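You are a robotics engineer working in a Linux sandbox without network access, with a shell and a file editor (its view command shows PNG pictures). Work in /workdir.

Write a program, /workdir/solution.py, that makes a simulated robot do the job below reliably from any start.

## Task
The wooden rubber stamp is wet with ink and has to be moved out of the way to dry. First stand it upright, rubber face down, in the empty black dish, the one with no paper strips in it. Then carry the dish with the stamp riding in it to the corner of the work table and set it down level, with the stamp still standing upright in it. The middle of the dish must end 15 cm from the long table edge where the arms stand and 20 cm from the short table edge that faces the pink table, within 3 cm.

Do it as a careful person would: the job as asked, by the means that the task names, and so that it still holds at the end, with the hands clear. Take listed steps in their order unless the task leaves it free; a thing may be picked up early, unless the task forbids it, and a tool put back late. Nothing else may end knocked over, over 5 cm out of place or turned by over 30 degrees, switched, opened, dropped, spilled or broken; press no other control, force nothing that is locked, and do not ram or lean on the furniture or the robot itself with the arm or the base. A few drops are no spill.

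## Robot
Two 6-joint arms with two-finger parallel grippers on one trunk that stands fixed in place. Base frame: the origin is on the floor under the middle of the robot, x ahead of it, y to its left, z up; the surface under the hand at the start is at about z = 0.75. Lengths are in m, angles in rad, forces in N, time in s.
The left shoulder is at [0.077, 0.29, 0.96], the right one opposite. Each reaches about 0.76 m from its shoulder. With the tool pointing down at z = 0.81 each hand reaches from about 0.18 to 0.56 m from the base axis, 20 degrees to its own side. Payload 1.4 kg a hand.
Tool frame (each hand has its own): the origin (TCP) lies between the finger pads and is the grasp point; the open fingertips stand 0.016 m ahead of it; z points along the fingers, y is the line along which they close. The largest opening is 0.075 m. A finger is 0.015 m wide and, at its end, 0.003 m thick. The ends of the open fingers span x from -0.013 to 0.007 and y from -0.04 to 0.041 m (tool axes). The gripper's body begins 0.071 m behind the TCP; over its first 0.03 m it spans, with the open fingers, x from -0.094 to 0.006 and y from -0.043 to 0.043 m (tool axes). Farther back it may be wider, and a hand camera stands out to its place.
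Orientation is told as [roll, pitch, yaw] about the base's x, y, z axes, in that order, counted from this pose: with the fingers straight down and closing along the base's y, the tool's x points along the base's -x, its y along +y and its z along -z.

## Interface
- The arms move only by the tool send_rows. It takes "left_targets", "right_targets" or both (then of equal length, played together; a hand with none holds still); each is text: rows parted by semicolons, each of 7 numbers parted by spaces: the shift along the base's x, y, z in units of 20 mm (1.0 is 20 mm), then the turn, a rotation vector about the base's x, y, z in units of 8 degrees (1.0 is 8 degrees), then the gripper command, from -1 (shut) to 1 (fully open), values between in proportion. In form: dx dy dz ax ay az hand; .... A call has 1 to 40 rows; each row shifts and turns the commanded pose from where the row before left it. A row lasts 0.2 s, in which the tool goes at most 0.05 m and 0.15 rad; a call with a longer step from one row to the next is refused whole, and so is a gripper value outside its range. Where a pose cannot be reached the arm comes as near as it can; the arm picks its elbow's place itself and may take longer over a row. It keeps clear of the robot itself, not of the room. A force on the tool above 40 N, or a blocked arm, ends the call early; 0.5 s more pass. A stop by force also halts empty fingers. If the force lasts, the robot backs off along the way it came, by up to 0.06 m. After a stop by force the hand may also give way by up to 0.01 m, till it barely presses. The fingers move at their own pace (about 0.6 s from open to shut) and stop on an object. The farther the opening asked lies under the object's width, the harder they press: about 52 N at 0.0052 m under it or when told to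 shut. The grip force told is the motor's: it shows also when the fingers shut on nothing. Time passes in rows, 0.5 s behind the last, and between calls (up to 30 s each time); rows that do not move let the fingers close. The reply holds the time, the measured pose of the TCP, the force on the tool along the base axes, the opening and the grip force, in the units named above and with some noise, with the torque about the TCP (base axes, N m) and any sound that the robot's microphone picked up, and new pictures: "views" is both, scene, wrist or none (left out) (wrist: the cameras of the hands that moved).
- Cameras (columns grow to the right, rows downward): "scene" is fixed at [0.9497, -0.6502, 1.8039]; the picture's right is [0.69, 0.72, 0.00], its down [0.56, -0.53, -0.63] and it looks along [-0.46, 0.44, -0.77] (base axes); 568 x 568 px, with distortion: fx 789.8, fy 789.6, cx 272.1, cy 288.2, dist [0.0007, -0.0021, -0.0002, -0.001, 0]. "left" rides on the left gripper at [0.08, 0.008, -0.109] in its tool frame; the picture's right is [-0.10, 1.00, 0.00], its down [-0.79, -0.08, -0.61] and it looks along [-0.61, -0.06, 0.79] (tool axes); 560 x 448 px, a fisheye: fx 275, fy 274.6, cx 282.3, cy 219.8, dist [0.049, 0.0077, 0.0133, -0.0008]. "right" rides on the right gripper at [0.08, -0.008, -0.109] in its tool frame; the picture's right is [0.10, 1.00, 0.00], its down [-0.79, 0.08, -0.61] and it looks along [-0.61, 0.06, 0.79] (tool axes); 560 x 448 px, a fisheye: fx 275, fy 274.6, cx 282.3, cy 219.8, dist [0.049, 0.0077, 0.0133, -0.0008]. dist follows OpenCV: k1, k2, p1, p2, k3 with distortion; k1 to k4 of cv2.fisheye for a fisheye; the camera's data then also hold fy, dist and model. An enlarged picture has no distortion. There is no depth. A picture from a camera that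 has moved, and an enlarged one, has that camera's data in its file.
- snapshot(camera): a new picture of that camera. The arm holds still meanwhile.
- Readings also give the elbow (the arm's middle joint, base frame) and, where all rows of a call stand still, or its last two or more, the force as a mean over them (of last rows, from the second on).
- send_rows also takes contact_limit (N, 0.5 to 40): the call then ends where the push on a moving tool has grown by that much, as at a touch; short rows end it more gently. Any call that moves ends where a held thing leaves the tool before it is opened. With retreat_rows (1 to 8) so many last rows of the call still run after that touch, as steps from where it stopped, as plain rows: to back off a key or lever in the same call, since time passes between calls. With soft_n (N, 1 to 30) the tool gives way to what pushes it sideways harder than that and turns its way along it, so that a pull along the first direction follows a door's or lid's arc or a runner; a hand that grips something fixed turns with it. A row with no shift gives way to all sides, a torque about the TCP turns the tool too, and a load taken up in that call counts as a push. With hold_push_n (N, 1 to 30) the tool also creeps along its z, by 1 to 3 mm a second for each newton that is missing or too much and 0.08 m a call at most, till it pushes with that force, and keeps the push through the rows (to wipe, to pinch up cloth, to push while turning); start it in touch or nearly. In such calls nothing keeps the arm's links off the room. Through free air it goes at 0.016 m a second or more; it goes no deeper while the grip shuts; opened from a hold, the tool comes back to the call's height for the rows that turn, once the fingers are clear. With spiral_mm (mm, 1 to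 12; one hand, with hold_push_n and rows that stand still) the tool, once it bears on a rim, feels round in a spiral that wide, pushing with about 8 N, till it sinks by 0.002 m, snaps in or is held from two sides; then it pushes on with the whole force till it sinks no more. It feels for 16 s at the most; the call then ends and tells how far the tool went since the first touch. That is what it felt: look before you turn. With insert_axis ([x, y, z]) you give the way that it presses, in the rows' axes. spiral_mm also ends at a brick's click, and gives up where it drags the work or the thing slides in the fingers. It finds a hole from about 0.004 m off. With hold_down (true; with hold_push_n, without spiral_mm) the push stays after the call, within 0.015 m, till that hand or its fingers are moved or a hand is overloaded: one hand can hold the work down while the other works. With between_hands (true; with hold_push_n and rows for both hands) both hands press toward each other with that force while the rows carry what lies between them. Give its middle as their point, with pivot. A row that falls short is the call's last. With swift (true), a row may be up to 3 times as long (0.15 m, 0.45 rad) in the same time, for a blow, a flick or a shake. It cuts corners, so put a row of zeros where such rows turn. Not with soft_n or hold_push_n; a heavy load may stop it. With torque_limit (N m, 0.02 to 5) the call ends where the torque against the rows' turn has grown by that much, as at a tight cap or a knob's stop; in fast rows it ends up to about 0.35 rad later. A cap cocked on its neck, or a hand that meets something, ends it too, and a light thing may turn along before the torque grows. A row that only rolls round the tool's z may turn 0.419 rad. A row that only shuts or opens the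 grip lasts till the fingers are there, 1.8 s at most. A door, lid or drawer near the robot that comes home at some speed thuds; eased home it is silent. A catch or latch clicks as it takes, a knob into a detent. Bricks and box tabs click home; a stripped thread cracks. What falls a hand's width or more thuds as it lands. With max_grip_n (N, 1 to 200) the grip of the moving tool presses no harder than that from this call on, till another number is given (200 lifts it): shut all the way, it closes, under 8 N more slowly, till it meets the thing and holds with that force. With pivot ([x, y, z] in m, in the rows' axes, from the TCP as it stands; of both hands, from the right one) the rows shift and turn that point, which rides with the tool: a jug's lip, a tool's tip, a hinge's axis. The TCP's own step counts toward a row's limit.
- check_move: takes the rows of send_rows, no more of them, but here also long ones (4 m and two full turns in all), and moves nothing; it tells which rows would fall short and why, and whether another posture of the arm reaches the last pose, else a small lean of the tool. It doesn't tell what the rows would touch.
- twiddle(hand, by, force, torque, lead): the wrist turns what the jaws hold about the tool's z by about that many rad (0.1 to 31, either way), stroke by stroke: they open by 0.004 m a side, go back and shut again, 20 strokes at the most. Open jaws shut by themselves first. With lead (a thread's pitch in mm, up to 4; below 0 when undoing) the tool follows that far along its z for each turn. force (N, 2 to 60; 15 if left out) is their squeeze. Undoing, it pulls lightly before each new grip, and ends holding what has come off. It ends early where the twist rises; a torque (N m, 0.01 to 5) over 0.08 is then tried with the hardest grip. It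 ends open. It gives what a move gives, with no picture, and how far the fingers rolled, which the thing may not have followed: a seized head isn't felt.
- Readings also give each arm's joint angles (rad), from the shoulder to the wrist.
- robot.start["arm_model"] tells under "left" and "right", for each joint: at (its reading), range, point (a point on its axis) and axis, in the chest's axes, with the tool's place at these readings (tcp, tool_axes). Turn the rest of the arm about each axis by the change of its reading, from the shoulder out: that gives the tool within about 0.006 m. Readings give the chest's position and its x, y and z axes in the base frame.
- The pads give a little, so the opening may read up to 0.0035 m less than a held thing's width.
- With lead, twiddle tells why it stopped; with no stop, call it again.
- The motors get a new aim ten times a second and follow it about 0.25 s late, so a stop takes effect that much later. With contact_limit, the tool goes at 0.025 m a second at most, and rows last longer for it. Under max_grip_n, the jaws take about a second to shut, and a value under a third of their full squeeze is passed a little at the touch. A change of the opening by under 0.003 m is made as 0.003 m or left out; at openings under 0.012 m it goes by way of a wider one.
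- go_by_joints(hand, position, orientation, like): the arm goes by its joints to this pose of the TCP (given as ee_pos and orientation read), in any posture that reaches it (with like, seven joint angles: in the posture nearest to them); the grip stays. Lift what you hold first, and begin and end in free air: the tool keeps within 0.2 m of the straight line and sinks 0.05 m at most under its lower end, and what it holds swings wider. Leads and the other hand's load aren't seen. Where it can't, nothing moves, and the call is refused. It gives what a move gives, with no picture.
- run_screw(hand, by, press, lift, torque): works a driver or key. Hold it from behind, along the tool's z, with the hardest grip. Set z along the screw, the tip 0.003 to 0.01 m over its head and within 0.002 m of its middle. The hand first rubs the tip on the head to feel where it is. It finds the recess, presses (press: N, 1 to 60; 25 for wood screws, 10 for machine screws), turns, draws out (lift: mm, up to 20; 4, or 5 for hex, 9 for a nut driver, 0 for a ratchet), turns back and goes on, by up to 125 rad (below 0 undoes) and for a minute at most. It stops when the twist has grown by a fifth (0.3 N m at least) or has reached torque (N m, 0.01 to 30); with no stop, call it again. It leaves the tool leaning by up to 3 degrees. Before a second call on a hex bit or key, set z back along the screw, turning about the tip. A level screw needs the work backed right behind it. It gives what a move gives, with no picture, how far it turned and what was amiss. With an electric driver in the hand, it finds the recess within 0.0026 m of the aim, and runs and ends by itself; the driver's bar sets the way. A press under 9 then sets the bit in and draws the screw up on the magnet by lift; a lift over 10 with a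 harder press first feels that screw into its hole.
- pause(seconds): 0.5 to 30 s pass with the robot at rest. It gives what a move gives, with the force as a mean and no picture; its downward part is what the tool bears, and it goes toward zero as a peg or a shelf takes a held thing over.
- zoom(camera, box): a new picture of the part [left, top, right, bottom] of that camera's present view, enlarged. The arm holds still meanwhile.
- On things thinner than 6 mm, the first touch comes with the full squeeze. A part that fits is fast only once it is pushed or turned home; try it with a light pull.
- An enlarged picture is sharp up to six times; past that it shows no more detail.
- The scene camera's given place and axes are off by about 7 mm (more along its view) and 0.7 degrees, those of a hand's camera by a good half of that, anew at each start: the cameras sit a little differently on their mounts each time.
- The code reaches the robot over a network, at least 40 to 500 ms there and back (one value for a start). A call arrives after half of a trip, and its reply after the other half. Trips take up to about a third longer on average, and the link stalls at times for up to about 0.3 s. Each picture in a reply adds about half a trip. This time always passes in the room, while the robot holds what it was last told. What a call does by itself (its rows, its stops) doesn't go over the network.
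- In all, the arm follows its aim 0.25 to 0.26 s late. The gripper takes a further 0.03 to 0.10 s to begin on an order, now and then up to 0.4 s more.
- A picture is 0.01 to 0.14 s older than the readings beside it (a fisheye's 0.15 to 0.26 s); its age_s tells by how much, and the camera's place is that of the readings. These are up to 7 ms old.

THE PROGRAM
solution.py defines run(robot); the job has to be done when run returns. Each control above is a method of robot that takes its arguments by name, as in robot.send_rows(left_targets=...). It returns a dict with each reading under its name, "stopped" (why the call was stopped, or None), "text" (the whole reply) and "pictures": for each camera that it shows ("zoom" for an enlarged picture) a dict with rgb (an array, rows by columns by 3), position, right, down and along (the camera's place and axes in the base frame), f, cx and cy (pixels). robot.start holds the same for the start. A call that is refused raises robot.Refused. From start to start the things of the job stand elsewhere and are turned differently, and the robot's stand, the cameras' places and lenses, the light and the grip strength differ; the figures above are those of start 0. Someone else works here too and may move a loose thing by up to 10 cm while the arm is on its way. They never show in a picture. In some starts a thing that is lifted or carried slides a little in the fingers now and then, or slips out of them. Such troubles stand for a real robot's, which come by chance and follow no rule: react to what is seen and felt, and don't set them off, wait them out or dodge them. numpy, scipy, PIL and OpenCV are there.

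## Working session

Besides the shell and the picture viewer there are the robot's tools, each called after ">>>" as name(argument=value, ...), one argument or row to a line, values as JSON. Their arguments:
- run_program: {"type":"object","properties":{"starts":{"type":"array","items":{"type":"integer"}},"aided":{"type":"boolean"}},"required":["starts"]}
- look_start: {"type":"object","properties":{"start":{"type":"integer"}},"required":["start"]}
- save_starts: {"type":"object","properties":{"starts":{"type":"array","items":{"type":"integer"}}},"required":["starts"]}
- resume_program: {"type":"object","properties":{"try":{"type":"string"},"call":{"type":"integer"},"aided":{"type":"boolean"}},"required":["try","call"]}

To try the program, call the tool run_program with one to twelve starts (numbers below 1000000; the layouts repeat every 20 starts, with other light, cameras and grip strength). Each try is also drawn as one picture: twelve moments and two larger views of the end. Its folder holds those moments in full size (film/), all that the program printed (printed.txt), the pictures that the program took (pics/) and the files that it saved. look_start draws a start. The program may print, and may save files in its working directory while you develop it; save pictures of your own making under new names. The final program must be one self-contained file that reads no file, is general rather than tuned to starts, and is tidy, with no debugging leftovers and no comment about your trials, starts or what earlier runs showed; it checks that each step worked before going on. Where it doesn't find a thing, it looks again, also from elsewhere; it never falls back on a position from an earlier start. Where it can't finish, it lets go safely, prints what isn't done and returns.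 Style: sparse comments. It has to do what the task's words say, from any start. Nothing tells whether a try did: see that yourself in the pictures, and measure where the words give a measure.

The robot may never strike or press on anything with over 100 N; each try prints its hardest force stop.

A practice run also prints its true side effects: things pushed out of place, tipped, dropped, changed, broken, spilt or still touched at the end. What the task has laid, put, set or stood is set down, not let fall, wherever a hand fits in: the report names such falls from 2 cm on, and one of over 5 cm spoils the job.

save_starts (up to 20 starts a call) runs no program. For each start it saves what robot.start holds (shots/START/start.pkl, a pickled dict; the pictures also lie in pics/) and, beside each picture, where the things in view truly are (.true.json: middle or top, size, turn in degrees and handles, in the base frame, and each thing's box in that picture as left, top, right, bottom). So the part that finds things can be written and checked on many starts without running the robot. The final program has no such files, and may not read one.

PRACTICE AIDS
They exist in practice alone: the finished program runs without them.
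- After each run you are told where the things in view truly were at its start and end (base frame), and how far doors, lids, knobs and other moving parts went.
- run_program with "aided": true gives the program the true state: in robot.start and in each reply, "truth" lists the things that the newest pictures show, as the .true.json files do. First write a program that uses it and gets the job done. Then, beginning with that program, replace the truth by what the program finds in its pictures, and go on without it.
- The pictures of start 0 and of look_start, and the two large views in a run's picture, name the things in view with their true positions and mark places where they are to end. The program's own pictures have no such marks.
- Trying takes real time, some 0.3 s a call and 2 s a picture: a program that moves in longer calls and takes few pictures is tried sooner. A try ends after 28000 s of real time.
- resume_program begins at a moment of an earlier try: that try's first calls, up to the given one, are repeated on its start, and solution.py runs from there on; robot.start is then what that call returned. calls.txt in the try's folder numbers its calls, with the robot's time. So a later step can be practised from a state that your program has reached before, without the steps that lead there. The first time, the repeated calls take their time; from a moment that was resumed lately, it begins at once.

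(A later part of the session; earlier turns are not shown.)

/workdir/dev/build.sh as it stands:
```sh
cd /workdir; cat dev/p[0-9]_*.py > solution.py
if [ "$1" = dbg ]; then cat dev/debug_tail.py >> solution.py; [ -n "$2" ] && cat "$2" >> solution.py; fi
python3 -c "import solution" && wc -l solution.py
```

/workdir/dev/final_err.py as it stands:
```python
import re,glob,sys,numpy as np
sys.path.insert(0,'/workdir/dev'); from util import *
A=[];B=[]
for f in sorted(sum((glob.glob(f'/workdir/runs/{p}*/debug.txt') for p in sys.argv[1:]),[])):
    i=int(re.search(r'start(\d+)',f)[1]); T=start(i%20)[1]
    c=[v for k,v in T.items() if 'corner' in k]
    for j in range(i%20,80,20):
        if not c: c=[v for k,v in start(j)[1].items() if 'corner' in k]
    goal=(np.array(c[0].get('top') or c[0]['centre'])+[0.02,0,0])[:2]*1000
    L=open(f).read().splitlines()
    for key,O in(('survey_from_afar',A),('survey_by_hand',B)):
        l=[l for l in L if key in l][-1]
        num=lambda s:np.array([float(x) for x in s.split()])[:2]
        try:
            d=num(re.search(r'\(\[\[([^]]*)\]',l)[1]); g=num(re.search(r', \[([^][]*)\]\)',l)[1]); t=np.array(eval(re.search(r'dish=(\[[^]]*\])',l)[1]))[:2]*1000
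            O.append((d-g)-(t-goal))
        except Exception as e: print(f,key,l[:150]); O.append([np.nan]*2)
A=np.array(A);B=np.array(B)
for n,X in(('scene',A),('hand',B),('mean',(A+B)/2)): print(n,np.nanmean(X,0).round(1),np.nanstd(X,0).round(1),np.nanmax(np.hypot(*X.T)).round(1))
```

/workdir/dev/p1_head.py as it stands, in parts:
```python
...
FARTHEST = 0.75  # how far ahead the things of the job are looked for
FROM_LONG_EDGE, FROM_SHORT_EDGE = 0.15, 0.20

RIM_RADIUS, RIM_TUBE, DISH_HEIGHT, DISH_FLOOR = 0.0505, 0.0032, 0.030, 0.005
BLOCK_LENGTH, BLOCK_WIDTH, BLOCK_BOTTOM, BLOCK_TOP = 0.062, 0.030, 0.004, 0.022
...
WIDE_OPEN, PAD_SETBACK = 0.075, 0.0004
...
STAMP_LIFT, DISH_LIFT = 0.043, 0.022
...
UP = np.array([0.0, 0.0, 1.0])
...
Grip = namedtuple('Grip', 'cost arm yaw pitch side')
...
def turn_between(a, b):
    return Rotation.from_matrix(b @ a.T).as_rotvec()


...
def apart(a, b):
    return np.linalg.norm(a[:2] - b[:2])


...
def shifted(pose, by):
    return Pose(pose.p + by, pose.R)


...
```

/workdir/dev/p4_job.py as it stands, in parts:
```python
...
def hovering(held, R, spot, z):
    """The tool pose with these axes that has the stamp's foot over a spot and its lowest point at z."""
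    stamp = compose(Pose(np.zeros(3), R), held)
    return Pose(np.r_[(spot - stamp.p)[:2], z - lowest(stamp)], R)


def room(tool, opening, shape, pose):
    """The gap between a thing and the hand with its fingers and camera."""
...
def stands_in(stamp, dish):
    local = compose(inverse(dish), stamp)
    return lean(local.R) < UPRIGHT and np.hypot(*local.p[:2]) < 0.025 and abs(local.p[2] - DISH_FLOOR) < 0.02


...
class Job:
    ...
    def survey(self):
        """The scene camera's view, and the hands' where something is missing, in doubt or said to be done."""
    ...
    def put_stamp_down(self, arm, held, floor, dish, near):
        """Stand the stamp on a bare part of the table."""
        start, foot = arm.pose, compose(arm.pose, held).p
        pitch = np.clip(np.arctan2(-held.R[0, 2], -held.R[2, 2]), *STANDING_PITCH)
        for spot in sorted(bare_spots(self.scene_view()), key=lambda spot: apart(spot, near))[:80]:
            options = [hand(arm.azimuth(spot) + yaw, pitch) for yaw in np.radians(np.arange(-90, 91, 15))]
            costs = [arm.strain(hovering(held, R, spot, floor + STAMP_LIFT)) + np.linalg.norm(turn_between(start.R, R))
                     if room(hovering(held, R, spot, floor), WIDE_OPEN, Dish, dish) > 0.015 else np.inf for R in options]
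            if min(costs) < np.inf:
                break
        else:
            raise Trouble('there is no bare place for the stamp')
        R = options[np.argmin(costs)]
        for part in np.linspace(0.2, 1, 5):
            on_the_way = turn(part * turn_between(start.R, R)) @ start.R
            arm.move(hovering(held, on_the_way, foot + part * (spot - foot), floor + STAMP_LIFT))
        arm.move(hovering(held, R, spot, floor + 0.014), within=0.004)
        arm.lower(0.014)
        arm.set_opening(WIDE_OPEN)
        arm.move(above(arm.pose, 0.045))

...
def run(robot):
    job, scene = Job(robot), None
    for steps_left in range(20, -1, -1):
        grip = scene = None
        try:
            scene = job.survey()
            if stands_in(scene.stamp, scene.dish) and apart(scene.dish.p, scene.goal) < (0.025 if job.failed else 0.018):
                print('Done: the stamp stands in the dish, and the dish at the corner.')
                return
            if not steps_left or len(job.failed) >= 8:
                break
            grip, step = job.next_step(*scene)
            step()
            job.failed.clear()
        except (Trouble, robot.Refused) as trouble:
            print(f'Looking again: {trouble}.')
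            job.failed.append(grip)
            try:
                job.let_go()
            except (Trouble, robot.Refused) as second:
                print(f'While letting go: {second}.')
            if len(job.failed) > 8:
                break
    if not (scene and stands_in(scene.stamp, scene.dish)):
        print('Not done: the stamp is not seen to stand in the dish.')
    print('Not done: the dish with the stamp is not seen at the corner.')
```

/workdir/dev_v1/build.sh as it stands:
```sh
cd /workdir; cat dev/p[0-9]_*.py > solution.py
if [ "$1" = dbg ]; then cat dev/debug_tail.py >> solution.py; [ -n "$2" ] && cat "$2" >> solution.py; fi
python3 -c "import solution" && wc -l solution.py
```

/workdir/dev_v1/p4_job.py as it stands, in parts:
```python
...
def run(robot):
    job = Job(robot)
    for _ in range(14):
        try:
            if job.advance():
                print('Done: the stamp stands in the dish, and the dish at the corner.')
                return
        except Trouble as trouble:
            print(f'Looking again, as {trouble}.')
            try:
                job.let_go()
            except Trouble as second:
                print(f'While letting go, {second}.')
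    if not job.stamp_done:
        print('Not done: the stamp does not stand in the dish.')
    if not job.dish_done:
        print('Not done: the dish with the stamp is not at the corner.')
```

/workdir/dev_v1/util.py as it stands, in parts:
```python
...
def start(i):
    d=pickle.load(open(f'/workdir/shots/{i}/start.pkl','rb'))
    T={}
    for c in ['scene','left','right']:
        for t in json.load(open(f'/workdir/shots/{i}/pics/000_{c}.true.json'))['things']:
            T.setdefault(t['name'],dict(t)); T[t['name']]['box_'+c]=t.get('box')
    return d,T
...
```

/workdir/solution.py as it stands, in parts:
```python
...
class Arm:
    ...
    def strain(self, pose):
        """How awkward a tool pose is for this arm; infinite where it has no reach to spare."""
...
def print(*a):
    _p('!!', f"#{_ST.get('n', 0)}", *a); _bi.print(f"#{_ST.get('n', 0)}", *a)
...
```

View /workdir/start0/pics/000_scene.png

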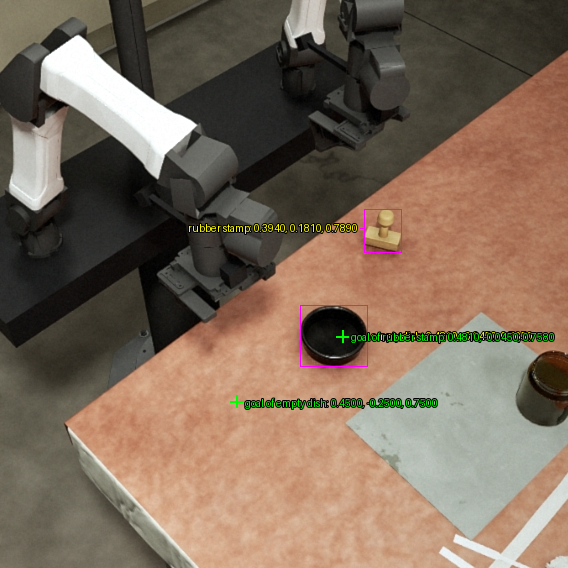

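```bash
cd /workdir && sh dev/build.sh && python3 -m pyflakes solution.py 2>&1 | head; python3 - <<'E'
import re,ast,collections
src=open('/workdir/solution.py').read()
for i,l in enumerate(src.splitlines(),1):
    if len(l)>120: print(i,len(l),l)
names=collections.Counter(re.findall(r'[A-Za-z_]\w*',src))
t=ast.parse(src)
defs=set()
for n in ast.walk(t):
    if isinstance(n,(ast.FunctionDef,ast.ClassDef)): defs.add(n.name)
    if isinstance(n,ast.Name) and isinstance(n.ctx,ast.Store): defs.add(n.id)
    if isinstance(n,ast.Attribute) and isinstance(n.ctx,ast.Store): defs.add(n.attr)
    if isinstance(n,ast.arg): defs.add(n.arg)
print([d for d in defs if names[d]<2])
E
grep -n '#' solution.py
```

```text
1262 solution.py
python3.13: No module named pyflakes
754 122     alike = sum(other.arm is grip.arm and other.side == grip.side and abs(other.yaw - grip.yaw) < 0.4 for other in failed)
769 121                     yield Grip(arm.strain(shifted(pose, 0.04 * UP)) + 300 * max(0.0, 0.007 - gap), arm, yaw, pitch, side)
957 125             lookouts.insert(0, (self.left if stamp.p[1] > 0 else self.right, (min(stamp.p[0] - 0.12, 0.4), stamp.p[1]), 0.2))
1041 121                      if room(hovering(held, R, spot, floor), WIDE_OPEN, Dish, dish) > 0.015 else np.inf for R in options]
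1243 121             if stands_in(scene.stamp, scene.dish) and apart(scene.dish.p, scene.goal) < (0.025 if job.failed else 0.018):
[]
11:FARTHEST = 0.75  # how far ahead the things of the job are looked for
18:# Sections of a finger: z, back and front x in the tool frame, thickness.
27:RIM_GRIP = np.array([-0.006, 0.0485, 0.026])  # TCP from the dish's foot: ahead, aside, up
32:STANDING_PITCH = np.radians([-45, 55])  # the hand's limits while a stamp in it stands on the table
34:DANGLE = np.radians(44)  # the lean at which the stamp stops swinging down in a light grip
37:BLUR = 1.5  # pixels by which a colour spreads
53:# ---------------------------------------------------------------- geometry
126:# ---------------------------------------------------------------- pictures
309:        # The glossy rim stops mirroring the table where its reflected ray turns level.
525:    # The top ends where its brightness first falls off; the shaded side may show beyond.
562:# ---------------------------------------------------------------- arms
717:# ---------------------------------------------------------------- choosing grips
823:# ---------------------------------------------------------------- seeing the things
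890:# ---------------------------------------------------------------- the job
898:    # ---- surveying
976:    # ---- the stamp
1118:    # ---- the dish
1181:    # ---- the whole
```

```bash
cd /workdir && grep -v '^      #' runs/023_start162/debug.txt | cut -c1-220 | sed -n 18,75p
```

```text
    see_dish #25: [[375.1  50.2 752.3] y0 t[0.1 0.1] q0.86] stamp=[0.455, 0.096, 0.833]y169t0 dish=[0.376, 0.053, 0.765]y-97t0
!! #31 PREPARED rim stamp=[0.5, 0.06, 0.774]y0t110 dish=[0.376, 0.053, 0.765]y-97t0
    find_stamp #34: [[462.4  75.9 780.2] y180 t[ 1.2 53.2] q0.89] 
    survey_from_afar #34: ([[376.9  73.6 750. ] y0 t[0. 0.]], [[464.2  81.4 789.4] y180 t[ 1.2 53.2]], [ 449.5 -165.4  750. ]) stamp=[0.5, 0.06, 0.774]y0t110 dish=[0.376, 0.053, 0.765]y-97t0
    plan_carry #34: (Grip(0.01 right y50 p25 s1), [ 449.5 -165.4  750. ], 0.2618) 
> move_stamp_aside #34 [[376.9  73.6 750. ] y0 t[0. 0.]] [[464.2  81.4 789.4] y180 t[ 1.2 53.2]] Grip(8.83 left y-1 p10 s0) [464.2  81.4 789.4]
> take_fallen_stamp #34 [[464.2  81.4 789.4] y180 t[ 1.2 53.2]] Grip(8.83 left y-1 p10 s0)
    see_stamp #37: [[464.5  52.  787.2] y-171 t[ 0.1 54.5] q0.99] stamp=[0.5, 0.06, 0.774]y0t110 dish=[0.376, 0.053, 0.765]y-97t0
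    see_stamp #41: [[469.4  50.8 786. ] y-170 t[-0.3 54.6] q1.00] stamp=[0.5, 0.06, 0.774]y0t110 dish=[0.376, 0.053, 0.765]y-97t0
!! #46 Looking again: the left hand does not get where it should.
    find_stamp #52: [[462.5  76.2 780.8] y180 t[ 1.1 53.2] q0.89] 
    survey_from_afar #52: ([[376.9  73.6 750. ] y0 t[0. 0.]], [[464.3  81.4 789.4] y180 t[ 1.1 53.2]], [ 449.5 -165.5  750. ]) stamp=[0.5, 0.06, 0.774]y0t110 dish=[0.376, 0.053, 0.765]y-97t0
    plan_carry #52: (Grip(0.01 right y50 p25 s1), [ 449.5 -165.5  750. ], 0.2618) 
> move_stamp_aside #52 [[376.9  73.6 750. ] y0 t[0. 0.]] [[464.3  81.4 789.4] y180 t[ 1.1 53.2]] Grip(9.13 left y-1 p10 s0) [464.3  81.4 789.4]
> take_fallen_stamp #52 [[464.3  81.4 789.4] y180 t[ 1.1 53.2]] Grip(9.13 left y-1 p10 s0)
    see_stamp #55: [[465.   51.6 786.8] y-171 t[-0.1 54.5] q0.98] stamp=[0.5, 0.06, 0.774]y0t110 dish=[0.376, 0.053, 0.765]y-97t0
    see_stamp #61: [[469.6  49.8 785.3] y-169 t[-0.5 54.6] q0.99] stamp=[0.5, 0.06, 0.774]y0t110 dish=[0.376, 0.053, 0.765]y-97t0
    see_stamp #66: [[468.7  52.2 787.1] y-172 t[-0.  54.5] q1.00] stamp=[0.5, 0.06, 0.774]y0t110 dish=[0.376, 0.053, 0.765]y-97t0
!! #70 Looking again: the left arm stopped in row 4 (left hand): the force on the tool passed its limit at 40 N (the readings are from after the stop); the commanded pose is now the measured one.
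    find_stamp #76: [[462.4  75.9 780.2] y180 t[ 1.2 53.2] q0.89] 
    survey_from_afar #76: ([[376.9  73.6 750. ] y0 t[0. 0.]], [[464.2  81.4 789.4] y180 t[ 1.2 53.2]], [ 449.5 -165.4  750. ]) stamp=[0.5, 0.06, 0.774]y0t110 dish=[0.376, 0.053, 0.765]y-97t0
    find_stamp #80: None 
    skew [3.7 0.6 0. ] mount [-0.9 -2.6 -1.9] q0.98 -> [[366.7  49.6 730.1] y0 t[-0. -0.]]
    survey_by_hand #80: ([[366.7  49.6 750. ] y0 t[-0. -0.]], None, [ 443.2 -194.8  750. ]) stamp=[0.5, 0.06, 0.774]y0t110 dish=[0.376, 0.053, 0.765]y-97t0
    plan_carry #80: (Grip(0.02 right y49 p25 s1), [ 439.3 -189.4  750. ], 0.2618) 
> move_stamp_aside #80 [[366.7  49.6 750. ] y0 t[-0. -0.]] [[454.   57.4 789.4] y180 t[ 1.2 53.2]] Grip(9.62 left y-1 p10 s0) [454.   57.4 789.4]
> take_fallen_stamp #80 [[454.   57.4 789.4] y180 t[ 1.2 53.2]] Grip(9.62 left y-1 p10 s0)
    see_stamp #83: [[465.6  56.4 786. ] y179 t[-1.1 54.9] q0.99] stamp=[0.5, 0.06, 0.774]y0t110 dish=[0.376, 0.053, 0.765]y-97t0
    see_stamp #85: [[470.4  55.1 789.3] y-180 t[-1.1 55. ] q1.00] stamp=[0.5, 0.06, 0.774]y0t110 dish=[0.376, 0.053, 0.765]y-97t0
    see_stamp #87: [[472.1  54.2 784.6] y177 t[-1.4 55. ] q1.00] stamp=[0.5, 0.06, 0.774]y0t110 dish=[0.376, 0.053, 0.765]y-97t0
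    dangle #97 guess [[469.6  56.4 767.8] y3 t[-1.  39.8]] -> [[464.1  55.9 770.3] y2 t[-1.6 36.2] q0.94] stamp=[0.487, 0.062, 0.8]y-179t42 dish=[0.376, 0.053, 0.765]y-97t0
< take_fallen_stamp #100: ([[54.9 -0.8 43.6] y-180 t[ -1.1 -42.4]], 0.7484) 
> put_stamp_down #100 [[54.9 -0.8 43.6] y-180 t[ -1.1 -42.4]] 0.7484 [[366.7  49.6 750. ] y0 t[-0. -0.]] [454.   57.4 789.4]
> lower #108 0.0140
< lower #119: None 
< put_stamp_down #121: None 
< move_stamp_aside #121: None 
    find_stamp #126: [[486.5 155.5 748.1] y-6 t[0.5 0.6] q0.99] 
    survey_from_afar #126: ([[376.9  73.6 750. ] y0 t[0. 0.]], [[487.  156.7 750.4] y-6 t[0.5 0.6]], [ 449.4 -165.5  750. ]) stamp=[0.487, 0.138, 0.789]y175t0 dish=[0.376, 0.053, 0.765]y-97t0
    plan_carry #126: (Grip(0.01 right y50 p25 s1), [ 449.4 -165.5  750. ], 0.2618) 
> stand_stamp #126 [[376.9  73.6 750. ] y0 t[0. 0.]] [[487.  156.7 750.4] y-6 t[0.5 0.6]] Grip(0.45 left y-55 p15 s0) Grip(0.01 right y50 p25 s1)
> take_stamp #126 [[487.  156.7 750.4] y-6 t[0.5 0.6]] Grip(0.45 left y-55 p15 s0)
    see_stamp #129: [[490.8 137.4 749.5] y-5 t[ 1.3 -0.9] q0.94] stamp=[0.487, 0.138, 0.789]y175t0 dish=[0.376, 0.053, 0.765]y-97t0
    skew [ 2.2  1.1 -0. ] mount [-0.9 -2.6 -1.9] q0.98 -> [[488.5 134.1 750.3] y-5 t[ 0. -0.]]
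    see_stamp #131: [[487.2 133.7 750.8] y-5 t[-0.5 -0.5] q0.98] stamp=[0.487, 0.138, 0.789]y175t0 dish=[0.376, 0.053, 0.765]y-97t0
    skew [ 2.5  1.7 -0. ] mount [-0.9 -2.6 -1.9] q0.98 -> [[486.4 134.6 750.7] y-5 t[-0. -0.]]
    see_stamp #137: [[487.  135.5 752. ] y-5 t[-0.5 -0.3] q0.95] stamp=[0.487, 0.138, 0.789]y175t0 dish=[0.376, 0.053, 0.765]y-97t0
    skew [ 2.8  2.1 -0. ] mount [-0.9 -2.6 -1.9] q0.98 -> [[486.8 135.9 751.9] y-5 t[-0. -0.]]
    see_stamp #139: [[487.4 136.9 752.2] y-5 t[ 0.1 -0. ] q0.95] stamp=[0.487, 0.138, 0.789]y175t0 dish=[0.376, 0.053, 0.765]y-97t0
    skew [ 2.8  2.1 -0. ] mount [-0.9 -2.6 -1.9] q0.98 -> [[487.4 136.8 752.2] y-5 t[ 0. -0.]]
    see_stamp #141: [[487.5 136.  752. ] y-4 t[-1.  -0.7] q0.92] stamp=[0.487, 0.138, 0.789]y175t0 dish=[0.376, 0.053, 0.765]y-97t0
    held_stamp #141: [[12.5  0.1 58. ] y129 t[  0. -14.]] 
    see_stamp #144: [[487.7 136.1 796.3] y-4 t[-0.5 -0.9] q0.90] stamp=[0.487, 0.138, 0.833]y175t0 dish=[0.376, 0.053, 0.765]y-97t0
    held_stamp #144: [[12.5 -0.1 58.1] y129 t[  0.5 -14.3]] 
< take_stamp #144: ([[12.5 -0.1 58.1] y129 t[  0.5 -14.3]], 0.7522) 
> bring_stamp #144 [[12.5 -0.1 58.1] y129 t[  0.5 -14.3]] [[376.9  73.6 750. ] y0 t[0. 0.]] Grip(0.01 right y50 p25 s1)
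    see_stamp #146: [[427.8 106.  798.3] y18 t[0.4 0.3] q0.87] stamp=[0.429, 0.11, 0.835]y-163t1 dish=[0.376, 0.053, 0.765]y-97t0
    held_stamp #146: [[13.   0.3 57.2] y129 t[  0.1 -15.6]] 
```

```bash
cd /workdir && python3 dev/final_err.py 013 021 022 023 2>&1 | tail -8
```

```text
Traceback (most recent call last):
  File "/workdir/dev/final_err.py", line 12, in <module>
    l=[l for l in L if key in l][-1]
      ~~~~~~~~~~~~~~~~~~~~~~~~~~^^^^
IndexError: list index out of range
```

```bash
cd /workdir && python3 dev/final_err.py 013 022 023_start131 023_start16 2>&1 | tail -8; for f in runs/022*/debug.txt runs/023*/debug.txt; do grep survey_by_hand $f | tail -1 | cut -c1-230; done
```

```text
scene [ 3.3 -1.5] [2.3 3.1] 12.9
hand [ 2.3 -1.1] [0.7 1.2] 4.1
mean [ 2.8 -1.3] [1.2 1.7] 7.7
    survey_by_hand #99: ([[ 430.3 -198.2  750. ] y-1 t[-0. -0.]], [[ 432.  -191.3  756.7] y-2 t[ 0.7 -1.8]], [ 444.  -198.5  750. ]) stamp=[0.433, -0.191, 0.794]y-179t0 dish=[0.435, -0.197, 0.765]y-123t0
    survey_by_hand #135: ([[ 539.5 -151.7  750. ] y-0 t[-0. -0.]], [[ 537.1 -144.1  759.5] y18 t[ 1.1 -0.6]], [ 543.1 -150.9  750. ]) stamp=[0.541, -0.142, 0.794]y21t0 dish=[0.544, -0.149, 0.765]y10t0
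    survey_by_hand #92: ([[ 448.2 -178.3  750. ] y-0 t[0. 0.]], [[ 445.7 -186.2  758. ] y148 t[-0.4 -0.7]], [ 445.1 -192.4  750. ]) stamp=[0.447, -0.193, 0.794]y-32t0 dish=[0.451, -0.185, 0.765]y69t0
    survey_by_hand #105: ([[ 483.1 -152.8  750. ] y0 t[-0.  0.]], [[ 485.  -147.9  759.6] y33 t[ 1.4 -1.3]], [ 493.8 -148.3  750. ]) stamp=[0.488, -0.149, 0.794]y-144t0 dish=[0.487, -0.154, 0.765]y90t0
    survey_by_hand #167: ([[ 504.1 -142.9  750. ] y-0 t[-0. -0.]], [[ 504.7 -135.8  757.3] y21 t[ 1.2 -1.8]], [ 497.6 -145.4  750. ]) stamp=[0.503, -0.139, 0.794]y-156t0 dish=[0.505, -0.145, 0.765]y180t0
    survey_by_hand #113: ([[ 496.1 -192.8  750. ] y0 t[0. 0.]], [[ 501.  -198.1  754.2] y168 t[-0.1 -0.9]], [ 495.7 -198.6  750. ]) stamp=[0.5, -0.198, 0.794]y-13t0 dish=[0.498, -0.193, 0.765]y-74t0
    survey_by_hand #108: ([[ 448.  -148.8  750. ] y0 t[0. 0.]], [[ 446.9 -143.8  757.8] y26 t[ 0.8 -0.6]], [ 444.  -149.2  750. ]) stamp=[0.45, -0.144, 0.794]y24t0 dish=[0.452, -0.149, 0.765]y69t0
    survey_by_hand #104: ([[ 447.7 -188.8  750. ] y-1 t[-0. -0.]], [[ 445.6 -182.5  762.2] y2 t[ 0.4 -0.9]], [ 440.6 -199.   750. ]) stamp=[0.452, -0.184, 0.794]y-177t0 dish=[0.454, -0.191, 0.765]y161t0
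    survey_by_hand #149: ([[ 494.  -148.3  750. ] y-0 t[-0. -0.]], [[ 492.6 -141.4  759.1] y15 t[ 0.8 -1.2]], [ 493.6 -147.5  750. ]) stamp=[0.496, -0.143, 0.794]y16t0 dish=[0.498, -0.149, 0.765]y101t0
    survey_by_hand #108: ([[ 442.1 -241.3  750. ] y-0 t[-0.  0.]], [[ 436.1 -234.5  761.8] y22 t[ 1.  -0.3]], [ 444.9 -249.   750. ]) stamp=[0.44, -0.235, 0.794]y-157t0 dish=[0.444, -0.242, 0.765]y61t0
    survey_by_hand #130: ([[ 446.5 -147.3  750. ] y0 t[-0. -0.]], [[ 450.  -140.2  756.2] y4 t[ 0.3 -0.7]], [ 443.  -151.1  750. ]) stamp=[0.453, -0.139, 0.794]y-175t0 dish=[0.451, -0.146, 0.765]y6t0
    survey_by_hand #118: ([[ 486.5 -206.4  750. ] y0 t[-0.  0.]], [[ 487.7 -214.1  755.4] y-9 t[ 0.1 -0.1]], [ 491.8 -201.9  750. ]) stamp=[0.493, -0.211, 0.794]y176t0 dish=[0.493, -0.203, 0.765]y-119t0
    survey_by_hand #238: ([[ 488.9 -142.3  750. ] y0 t[-0.  0.]], [[ 491.  -135.   758.6] y3 t[ 0.8 -3. ]], [ 494.9 -148.5  750. ]) stamp=[0.492, -0.135, 0.794]y5t0 dish=[0.492, -0.142, 0.765]y78t0
    survey_by_hand #166: ([[ 443.6 -243.7  750. ] y0 t[0. 0.]], [[ 445.4 -250.5  757.8] y-0 t[ 0.1 -0.8]], [ 443.4 -246.1  750. ]) stamp=[0.448, -0.254, 0.794]y178t0 dish=[0.448, -0.247, 0.765]y-113t0
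    survey_by_hand #154: ([[ 549.3 -194.7  750. ] y0 t[-0.  0.]], [[ 551.6 -198.3  759.9] y12 t[ 0.8 -1.5]], [ 544.9 -201.2  750. ]) stamp=[0.554, -0.196, 0.794]y-166t0 dish=[0.552, -0.192, 0.765]y145t0
    survey_by_hand #237: ([[ 444.3 -191.6  750. ] y0 t[-0. -0.]], [[ 440.9 -184.7  758.3] y19 t[ 0.4 -0.1]], [ 439.7 -200.9  750. ]) stamp=[0.448, -0.183, 0.794]y-159t0 dish=[0.452, -0.189, 0.765]y-111t0
    survey_by_hand #193: ([[ 542.8 -143.2  750. ] y0 t[-0.  0.]], [[ 540.  -148.8  757.6] y8 t[ 0.9 -0.9]], [ 545.4 -147.9  750. ]) stamp=[0.542, -0.148, 0.794]y11t0 dish=[0.546, -0.142, 0.765]y33t0
    survey_by_hand #169: ([[ 497.  -137.3  750. ] y0 t[-0.  0.]], [[ 496.3 -130.5  759.2] y9 t[ 0.8 -0.7]], [ 493.7 -148.7  750. ]) stamp=[0.5, -0.133, 0.794]y-174t0 dish=[0.501, -0.139, 0.765]y-5t0
    survey_by_hand #173: ([[ 443.3 -252.5  750. ] y0 t[-0. -0.]], [[ 446.2 -244.6  763.7] y15 t[ 1.8 -3. ]], [ 443.4 -250.7  750. ]) stamp=[0.45, -0.243, 0.794]y-162t0 dish=[0.448, -0.251, 0.765]y-26t0
    survey_by_hand #189: ([[ 550.6 -197.1  750. ] y0 t[-0.  0.]], [[ 552.3 -202.1  757.2] y17 t[ 0.8 -0.8]], [ 544.8 -196.7  750. ]) stamp=[0.556, -0.202, 0.794]y19t0 dish=[0.555, -0.197, 0.765]y-88t0
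    survey_by_hand #164: ([[ 494.6 -144.9  750. ] y0 t[-0. -0.]], [[ 492.8 -137.5  757.3] y10 t[1.3 0.5]], [ 491.8 -149.6  750. ]) stamp=[0.496, -0.138, 0.794]y10t0 dish=[0.5, -0.145, 0.765]y144t0
    survey_by_hand #158: ([[ 442.2 -176.5  750. ] y-0 t[-0.  0.]], [[ 438.8 -173.7  761.2] y6 t[ 0.2 -1.3]], [ 444.5 -193.2  750. ]) stamp=[0.443, -0.181, 0.794]y4t0 dish=[0.445, -0.183, 0.765]y77t0
    survey_by_hand #186: ([[ 487.2 -208.3  750. ] y0 t[-0.  0.]], [[ 490.6 -217.5  760.3] y20 t[ 0.8 -1.8]], [ 494.4 -199.   750. ]) stamp=[0.493, -0.218, 0.794]y-159t0 dish=[0.49, -0.209, 0.765]y-175t0
```

```bash
cd /workdir && python3 - <<'E'
p='dev/p4_job.py'; s=open(p).read()
def rep(a,b):
    global s
    assert s.count(a)==1,(s.count(a),a)
    s=s.replace(a,b)
rep("""    alike = sum(other.arm is grip.arm and other.side == grip.side and abs(other.yaw - grip.yaw) < 0.4 for other in failed)
""","""    alike = sum(old.arm is grip.arm and old.side == grip.side and abs(old.yaw - grip.yaw) < 0.4 for old in failed)
""")
rep("""                    yield Grip(arm.strain(shifted(pose, 0.04 * UP)) + 300 * max(0.0, 0.007 - gap), arm, yaw, pitch, side)
""","""                    cost = arm.strain(shifted(pose, 0.04 * UP)) + 300 * max(0.0, 0.007 - gap)
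                    yield Grip(cost, arm, yaw, pitch, side)
""")
rep("""            lookouts.insert(0, (self.left if stamp.p[1] > 0 else self.right, (min(stamp.p[0] - 0.12, 0.4), stamp.p[1]), 0.2))
""","""            x, y, _ = stamp.p
            lookouts.insert(0, (self.left if y > 0 else self.right, (min(x - 0.12, 0.4), y), 0.2))
""")
rep("""            costs = [arm.strain(hovering(held, R, spot, floor + STAMP_LIFT)) + np.linalg.norm(turn_between(start.R, R))
                     if room(hovering(held, R, spot, floor), WIDE_OPEN, Dish, dish) > 0.015 else np.inf for R in options]
            if min(costs) < np.inf:
""","""            options = [R for R in options if room(hovering(held, R, spot, floor), WIDE_OPEN, Dish, dish) > 0.015]
            costs = [arm.strain(hovering(held, R, spot, floor + STAMP_LIFT)) + np.linalg.norm(turn_between(start.R, R))
                     for R in options]
            if min(costs, default=np.inf) < np.inf:
""")
rep("""    job, scene = Job(robot), None
    for steps_left in range(20, -1, -1):
        grip = scene = None
        try:
            scene = job.survey()
            if stands_in(scene.stamp, scene.dish) and apart(scene.dish.p, scene.goal) < (0.025 if job.failed else 0.018):
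                print('Done: the stamp stands in the dish, and the dish at the corner.')
                return
            if not steps_left or len(job.failed) >= 8:
                break
""","""    job = Job(robot)
    for steps_left in range(MOST_STEPS, -1, -1):
        grip = scene = None
        try:
            scene = job.survey()
            near_enough = 0.025 if job.failed else 0.018
            if stands_in(scene.stamp, scene.dish) and apart(scene.dish.p, scene.goal) < near_enough:
                print('Done: the stamp stands in the dish, and the dish at the corner.')
                return
            if not steps_left or len(job.failed) >= MOST_FAILURES:
                break
""")
rep("""            if len(job.failed) > 8:
""","""            if len(job.failed) > MOST_FAILURES:
""")
open(p,'w').write(s)
p='dev/p1_head.py'; s=open(p).read()
rep("""FROM_LONG_EDGE, FROM_SHORT_EDGE = 0.15, 0.20
""","""FROM_LONG_EDGE, FROM_SHORT_EDGE = 0.15, 0.20
MOST_STEPS, MOST_FAILURES = 20, 8
""")
open(p,'w').write(s)
E
sh dev/build.sh && awk 'length>120' solution.py; sed -n 120,130p solution.py; sed -n 558,566p solution.py; sed -n 712,722p solution.py; tail -32 solution.py
```

```text
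1267 solution.py


def hand(yaw, pitch):
    """Tool axes with the fingers down, then swung forward by pitch, facing along yaw."""
    return turn(UP * yaw) @ turn([0, -pitch, 0]) @ TOOL_DOWN


# ---------------------------------------------------------------- pictures

class View:
    """A picture with its camera, and colour maps measured against the table's colour."""
        return None
    normals, offsets = (np.array(part) for part in zip(*edges))
    return np.r_[np.linalg.solve(normals, offsets - [FROM_LONG_EDGE, FROM_SHORT_EDGE]), TABLE_Z]


# ---------------------------------------------------------------- arms

class Arm:
    """One arm. Its poses are the motors' readings, turned by the skew that its camera has seen."""
        self.skew = skew * [1, 1, 0]
        change = Pose(at - R @ at, R)
        view.move(change)
        return change


# ---------------------------------------------------------------- choosing grips

def knob_pose(stamp, yaw, pitch):
    R = hand(yaw, pitch)
    return Pose(placed(KNOB, stamp) - R @ (KNOB_IN_HAND if lean(stamp.R) < UPRIGHT else KNOB_AT_TIPS), R)
                if arm.opening == 0:
                    arm.set_opening(KNOB_OPENING if arm.width > 0.015 else RIM_OPENING - 0.002)
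                arm.rise(TABLE_Z + 0.13)


def run(robot):
    job = Job(robot)
    for steps_left in range(MOST_STEPS, -1, -1):
        grip = scene = None
        try:
            scene = job.survey()
            near_enough = 0.025 if job.failed else 0.018
            if stands_in(scene.stamp, scene.dish) and apart(scene.dish.p, scene.goal) < near_enough:
                print('Done: the stamp stands in the dish, and the dish at the corner.')
                return
            if not steps_left or len(job.failed) >= MOST_FAILURES:
                break
            grip, step = job.next_step(*scene)
            step()
            job.failed.clear()
        except (Trouble, robot.Refused) as trouble:
            print(f'Looking again: {trouble}.')
            job.failed.append(grip)
            try:
                job.let_go()
            except (Trouble, robot.Refused) as second:
                print(f'While letting go: {second}.')
            if len(job.failed) > MOST_FAILURES:
                break
    if not (scene and stands_in(scene.stamp, scene.dish)):
        print('Not done: the stamp is not seen to stand in the dish.')
    print('Not done: the dish with the stamp is not seen at the corner.')
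```

>>> run_program(
  starts=[1000,1001,1002,1003,1004,1005,1006,1007,1008,1009],
)

```text
start 1000: the program ran to its end; ended at 112 s after 91 calls; force stops 0; side effects: none; picture: runs/024_start1000/film.png
truly, at the start (base frame, m): rubber stamp middle [0.394, 0.181, 0.789], turned -153.0 degrees; empty dish middle [0.481, -0.045, 0.765], turned -94.0 degrees; work table corner by the pink table top [0.43, -0.25, 0.75], turned -90.0 degrees
truly, at the end (base frame, m): rubber stamp middle [0.445, -0.248, 0.794], turned -174.0 degrees; empty dish middle [0.449, -0.255, 0.765], turned -118.0 degrees; work table corner by the pink table top [0.43, -0.25, 0.75], turned -90.0 degrees
Done: the stamp stands in the dish, and the dish at the corner.

start 1001: the program ran to its end; ended at 108 s after 85 calls; force stops 0; side effects: none; picture: runs/024_start1001/film.png
truly, at the start (base frame, m): rubber stamp middle [0.523, 0.149, 0.789], turned -69.0 degrees; empty dish middle [0.529, -0.001, 0.765], turned 174.0 degrees; work table corner by the pink table top [0.53, -0.2, 0.75], turned -90.0 degrees
truly, at the end (base frame, m): rubber stamp middle [0.549, -0.194, 0.794], turned -136.0 degrees; empty dish middle [0.548, -0.192, 0.765], turned 158.0 degrees; work table corner by the pink table top [0.53, -0.2, 0.75], turned -90.0 degrees
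Done: the stamp stands in the dish, and the dish at the corner.

start 1002: the program ran to its end; ended at 158 s after 87 calls; force stops 0; side effects: none; picture: runs/024_start1002/film.png
truly, at the start (base frame, m): rubber stamp middle [0.487, 0.137, 0.789], turned 169.0 degrees; empty dish middle [0.376, 0.053, 0.765], turned -97.0 degrees; work table corner by the pink table top [0.43, -0.2, 0.75], turned -90.0 degrees; metal sheet middle [0.729, 0.062, 0.751], turned -93.0 degrees
truly, at the end (base frame, m): rubber stamp middle [0.446, -0.21, 0.794], turned 177.0 degrees; empty dish middle [0.445, -0.201, 0.765], turned -134.0 degrees; work table corner by the pink table top [0.43, -0.2, 0.75], turned -90.0 degrees
truly, parts that move: spray button slides from 0 (shut) to 4 (open) mm: -0 at the start, -0 to -0 on the way, -0 at the end
Done: the stamp stands in the dish, and the dish at the corner.

start 1003: the program ran to its end; ended at 167 s after 133 calls; force stops 0; side effects: none; picture: runs/024_start1003/film.png
truly, at the start (base frame, m): rubber stamp middle [0.554, 0.242, 0.789], turned 15.0 degrees; empty dish middle [0.563, 0.141, 0.765], turned 16.0 degrees; work table corner by the pink table top [0.53, -0.15, 0.75], turned -90.0 degrees
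truly, at the end (base frame, m): rubber stamp middle [0.545, -0.151, 0.794], turned 18.0 degrees; empty dish middle [0.546, -0.146, 0.765], turned 53.0 degrees; work table corner by the pink table top [0.53, -0.15, 0.75], turned -90.0 degrees
truly, parts that move: spray button slides from 0 (shut) to 4 (open) mm: -0 at the start, -0 to -0 on the way, -0 at the end
Done: the stamp stands in the dish, and the dish at the corner.

start 1004: the program ran to its end; ended at 127 s after 94 calls; force stops 0; side effects: none; picture: runs/024_start1004/film.png
truly, at the start (base frame, m): rubber stamp middle [0.538, 0.189, 0.789], turned 60.0 degrees; empty dish middle [0.53, 0.088, 0.765], turned 3.0 degrees; work table corner by the pink table top [0.48, -0.15, 0.75], turned -90.0 degrees
truly, at the end (base frame, m): rubber stamp middle [0.5, -0.147, 0.794], turned 22.0 degrees; empty dish middle [0.5, -0.153, 0.765], turned -1.0 degrees; work table corner by the pink table top [0.48, -0.15, 0.75], turned -90.0 degrees
truly, parts that move: spray button slides from 0 (shut) to 4 (open) mm: -0 at the start, -0 to -0 on the way, -0 at the end
Done: the stamp stands in the dish, and the dish at the corner.

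start 1005: the program ran to its end; ended at 109 s after 88 calls; force stops 0; side effects: none; picture: runs/024_start1005/film.png
truly, at the start (base frame, m): rubber stamp middle [0.371, 0.182, 0.789], turned -59.0 degrees; empty dish middle [0.495, 0.046, 0.765], turned -7.0 degrees; work table corner by the pink table top [0.43, -0.25, 0.75], turned -90.0 degrees
truly, at the end (base frame, m): rubber stamp middle [0.449, -0.265, 0.794], turned -157.0 degrees; empty dish middle [0.449, -0.259, 0.765], turned -52.0 degrees; work table corner by the pink table top [0.43, -0.25, 0.75], turned -90.0 degrees
Done: the stamp stands in the dish, and the dish at the corner.

start 1006: the program ran to its end; ended at 118 s after 99 calls; force stops 0; side effects: none; picture: runs/024_start1006/film.png
truly, at the start (base frame, m): rubber stamp middle [0.504, 0.276, 0.789], turned 101.0 degrees; empty dish middle [0.522, 0.039, 0.765], turned -48.0 degrees; work table corner by the pink table top [0.53, -0.2, 0.75], turned -90.0 degrees
truly, at the end (base frame, m): rubber stamp middle [0.548, -0.202, 0.794], turned 25.0 degrees; empty dish middle [0.544, -0.198, 0.765], turned -73.0 degrees; work table corner by the pink table top [0.53, -0.2, 0.75], turned -90.0 degrees
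truly, parts that move: spray button slides from 0 (shut) to 4 (open) mm: -0 at the start, -0 to -0 on the way, -0 at the end
Done: the stamp stands in the dish, and the dish at the corner.

start 1007: the program ran to its end; ended at 120 s after 99 calls; force stops 0; side effects: none; picture: runs/024_start1007/film.png
truly, at the start (base frame, m): rubber stamp middle [0.525, 0.187, 0.789], turned -2.0 degrees; empty dish middle [0.41, 0.073, 0.765], turned 172.0 degrees; work table corner by the pink table top [0.48, -0.15, 0.75], turned -90.0 degrees
truly, at the end (base frame, m): rubber stamp middle [0.492, -0.141, 0.794], turned 9.0 degrees; empty dish middle [0.496, -0.146, 0.765], turned 147.0 degrees; work table corner by the pink table top [0.48, -0.15, 0.75], turned -90.0 degrees
truly, parts that move: spray button slides from 0 (shut) to 4 (open) mm: -0 at the start, -0 to -0 on the way, -0 at the end
Done: the stamp stands in the dish, and the dish at the corner.

start 1008: the program ran to its end; ended at 121 s after 87 calls; force stops 0; side effects: none; picture: runs/024_start1008/film.png
truly, at the start (base frame, m): rubber stamp middle [0.429, 0.18, 0.789], turned 22.0 degrees; empty dish middle [0.367, 0.027, 0.765], turned 119.0 degrees; work table corner by the pink table top [0.43, -0.2, 0.75], turned -90.0 degrees
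truly, at the end (base frame, m): rubber stamp middle [0.442, -0.203, 0.794], turned 8.0 degrees; empty dish middle [0.443, -0.194, 0.765], turned 81.0 degrees; work table corner by the pink table top [0.43, -0.2, 0.75], turned -90.0 degrees
Done: the stamp stands in the dish, and the dish at the corner.

start 1009: the program ran to its end; ended at 143 s after 94 calls; force stops 0; side effects: none; picture: runs/024_start1009/film.png
truly, at the start (base frame, m): rubber stamp middle [0.505, 0.261, 0.789], turned -55.0 degrees; empty dish middle [0.554, 0.076, 0.765], turned -131.0 degrees; work table corner by the pink table top [0.48, -0.2, 0.75], turned -90.0 degrees
truly, at the end (base frame, m): rubber stamp middle [0.491, -0.208, 0.794], turned -160.0 degrees; empty dish middle [0.489, -0.203, 0.765], turned -175.0 degrees; work table corner by the pink table top [0.48, -0.2, 0.75], turned -90.0 degrees
truly, parts that move: spray button slides from 0 (shut) to 4 (open) mm: -0 at the start, -0 to -0 on the way, -0 at the end
Done: the stamp stands in the dish, and the dish at the corner.
```

>>> run_program(
  starts=[2010,2011,2012,2013,2014,2015,2016,2017,2018,2019],
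)

```text
start 2010: the program ran to its end; ended at 151 s after 116 calls; force stops 0; side effects: none; picture: runs/025_start2010/film.png
truly, at the start (base frame, m): rubber stamp middle [0.486, 0.101, 0.789], turned 18.0 degrees; empty dish middle [0.544, 0.003, 0.765], turned 86.0 degrees; work table corner by the pink table top [0.48, -0.2, 0.75], turned -90.0 degrees
truly, at the end (base frame, m): rubber stamp middle [0.5, -0.2, 0.794], turned -2.0 degrees; empty dish middle [0.501, -0.196, 0.765], turned 54.0 degrees; work table corner by the pink table top [0.48, -0.2, 0.75], turned -90.0 degrees
Looking again: the right arm stopped in row 5 (right hand): the held thing left the tool; the commanded pose is now the measured one.
Done: the stamp stands in the dish, and the dish at the corner.

start 2011: the program ran to its end; ended at 178 s after 139 calls; force stops 0; side effects: none; picture: runs/025_start2011/film.png
truly, at the start (base frame, m): rubber stamp middle [0.432, 0.248, 0.789], turned -90.0 degrees; empty dish middle [0.513, 0.143, 0.765], turned 85.0 degrees; work table corner by the pink table top [0.48, -0.15, 0.75], turned -90.0 degrees
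truly, at the end (base frame, m): rubber stamp middle [0.504, -0.141, 0.794], turned -143.0 degrees; empty dish middle [0.503, -0.15, 0.765], turned 101.0 degrees; work table corner by the pink table top [0.48, -0.15, 0.75], turned -90.0 degrees
Done: the stamp stands in the dish, and the dish at the corner.

start 2012: the program ran to its end; ended at 134 s after 96 calls; force stops 0; side effects: none; picture: runs/025_start2012/film.png
truly, at the start (base frame, m): rubber stamp middle [0.549, 0.357, 0.789], turned -150.0 degrees; empty dish middle [0.515, 0.071, 0.765], turned -165.0 degrees; work table corner by the pink table top [0.48, -0.15, 0.75], turned -90.0 degrees
truly, at the end (base frame, m): rubber stamp middle [0.489, -0.141, 0.794], turned -171.0 degrees; empty dish middle [0.493, -0.147, 0.765], turned 175.0 degrees; work table corner by the pink table top [0.48, -0.15, 0.75], turned -90.0 degrees
truly, parts that move: spray button slides from 0 (shut) to 4 (open) mm: -0 at the start, -0 to -0 on the way, -0 at the end
Done: the stamp stands in the dish, and the dish at the corner.

start 2013: the program ran to its end; ended at 122 s after 94 calls; force stops 0; side effects: none; picture: runs/025_start2013/film.png
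truly, at the start (base frame, m): rubber stamp middle [0.431, 0.273, 0.789], turned 26.0 degrees; empty dish middle [0.514, 0.113, 0.765], turned -23.0 degrees; work table corner by the pink table top [0.48, -0.2, 0.75], turned -90.0 degrees
truly, at the end (base frame, m): rubber stamp middle [0.496, -0.215, 0.794], turned -5.0 degrees; empty dish middle [0.496, -0.208, 0.765], turned -73.0 degrees; work table corner by the pink table top [0.48, -0.2, 0.75], turned -90.0 degrees
Done: the stamp stands in the dish, and the dish at the corner.

start 2014: the program ran to its end; ended at 115 s after 89 calls; force stops 0; side effects: none; picture: runs/025_start2014/film.png
truly, at the start (base frame, m): rubber stamp middle [0.506, 0.322, 0.789], turned 54.0 degrees; empty dish middle [0.496, 0.044, 0.765], turned 72.0 degrees; work table corner by the pink table top [0.43, -0.15, 0.75], turned -90.0 degrees
truly, at the end (base frame, m): rubber stamp middle [0.449, -0.146, 0.794], turned 26.0 degrees; empty dish middle [0.448, -0.141, 0.765], turned 56.0 degrees; work table corner by the pink table top [0.43, -0.15, 0.75], turned -90.0 degrees
truly, parts that move: spray button slides from 0 (shut) to 4 (open) mm: -0 at the start, -0 to -0 on the way, -0 at the end
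Done: the stamp stands in the dish, and the dish at the corner.

start 2015: the program ran to its end; ended at 125 s after 101 calls; force stops 0; side effects: none; picture: runs/025_start2015/film.png
truly, at the start (base frame, m): rubber stamp middle [0.407, 0.204, 0.789], turned 166.0 degrees; empty dish middle [0.478, 0.011, 0.765], turned 176.0 degrees; work table corner by the pink table top [0.43, -0.2, 0.75], turned -90.0 degrees; metal sheet middle [0.729, 0.062, 0.751], turned -93.0 degrees; candle jar middle [0.789, 0.149, 0.798], turned -20.0 degrees
truly, at the end (base frame, m): rubber stamp middle [0.448, -0.182, 0.794], turned -175.0 degrees; empty dish middle [0.449, -0.188, 0.765], turned 161.0 degrees; work table corner by the pink table top [0.43, -0.2, 0.75], turned -90.0 degrees
Done: the stamp stands in the dish, and the dish at the corner.

start 2016: the program ran to its end; ended at 215 s after 165 calls; force stops 0; side effects: none; picture: runs/025_start2016/film.png
truly, at the start (base frame, m): rubber stamp middle [0.46, 0.339, 0.789], turned 28.0 degrees; empty dish middle [0.562, 0.112, 0.765], turned 106.0 degrees; work table corner by the pink table top [0.48, -0.15, 0.75], turned -90.0 degrees
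truly, at the end (base frame, m): rubber stamp middle [0.499, -0.139, 0.794], turned -23.0 degrees; empty dish middle [0.497, -0.145, 0.765], turned 107.0 degrees; work table corner by the pink table top [0.48, -0.15, 0.75], turned -90.0 degrees
truly, parts that move: spray button slides from 0 (shut) to 4 (open) mm: -0 at the start, -0 to -0 on the way, -0 at the end
Looking again: the left arm stopped in row 8 (left hand): the held thing left the tool; the commanded pose is now the measured one.
Looking again: the right arm stopped in row 10 (right hand): the held thing left the tool; the commanded pose is now the measured one.
Done: the stamp stands in the dish, and the dish at the corner.

start 2017: the program ran to its end; ended at 127 s after 98 calls; force stops 0; side effects: none; picture: runs/025_start2017/film.png
truly, at the start (base frame, m): rubber stamp middle [0.493, 0.198, 0.789], turned -165.0 degrees; empty dish middle [0.446, 0.006, 0.765], turned 63.0 degrees; work table corner by the pink table top [0.43, -0.25, 0.75], turned -90.0 degrees
truly, at the end (base frame, m): rubber stamp middle [0.445, -0.239, 0.794], turned -179.0 degrees; empty dish middle [0.446, -0.246, 0.765], turned 29.0 degrees; work table corner by the pink table top [0.43, -0.25, 0.75], turned -90.0 degrees
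truly, parts that move: spray button slides from 0 (shut) to 4 (open) mm: -0 at the start, -0 to -0 on the way, -0 at the end
Done: the stamp stands in the dish, and the dish at the corner.

start 2018: the program ran to its end; ended at 128 s after 100 calls; force stops 0; side effects: none; picture: runs/025_start2018/film.png
truly, at the start (base frame, m): rubber stamp middle [0.516, 0.392, 0.789], turned -122.0 degrees; empty dish middle [0.38, 0.095, 0.765], turned 47.0 degrees; work table corner by the pink table top [0.43, -0.15, 0.75], turned -90.0 degrees
truly, at the end (base frame, m): rubber stamp middle [0.447, -0.144, 0.794], turned -162.0 degrees; empty dish middle [0.45, -0.148, 0.765], turned 20.0 degrees; work table corner by the pink table top [0.43, -0.15, 0.75], turned -90.0 degrees
truly, parts that move: spray button slides from 0 (shut) to 4 (open) mm: -0 at the start, -0 to -0 on the way, -0 at the end
Done: the stamp stands in the dish, and the dish at the corner.

start 2019: the program ran to its end; ended at 117 s after 95 calls; force stops 0; side effects: none; picture: runs/025_start2019/film.png
truly, at the start (base frame, m): rubber stamp middle [0.577, 0.227, 0.789], turned -169.0 degrees; empty dish middle [0.449, 0.11, 0.765], turned -81.0 degrees; work table corner by the pink table top [0.48, -0.2, 0.75], turned -90.0 degrees
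truly, at the end (base frame, m): rubber stamp middle [0.493, -0.203, 0.794], turned 177.0 degrees; empty dish middle [0.493, -0.195, 0.765], turned -118.0 degrees; work table corner by the pink table top [0.48, -0.2, 0.75], turned -90.0 degrees
truly, parts that move: spray button slides from 0 (shut) to 4 (open) mm: -0 at the start, -0 to -0 on the way, -0 at the end
Done: the stamp stands in the dish, and the dish at the corner.
```

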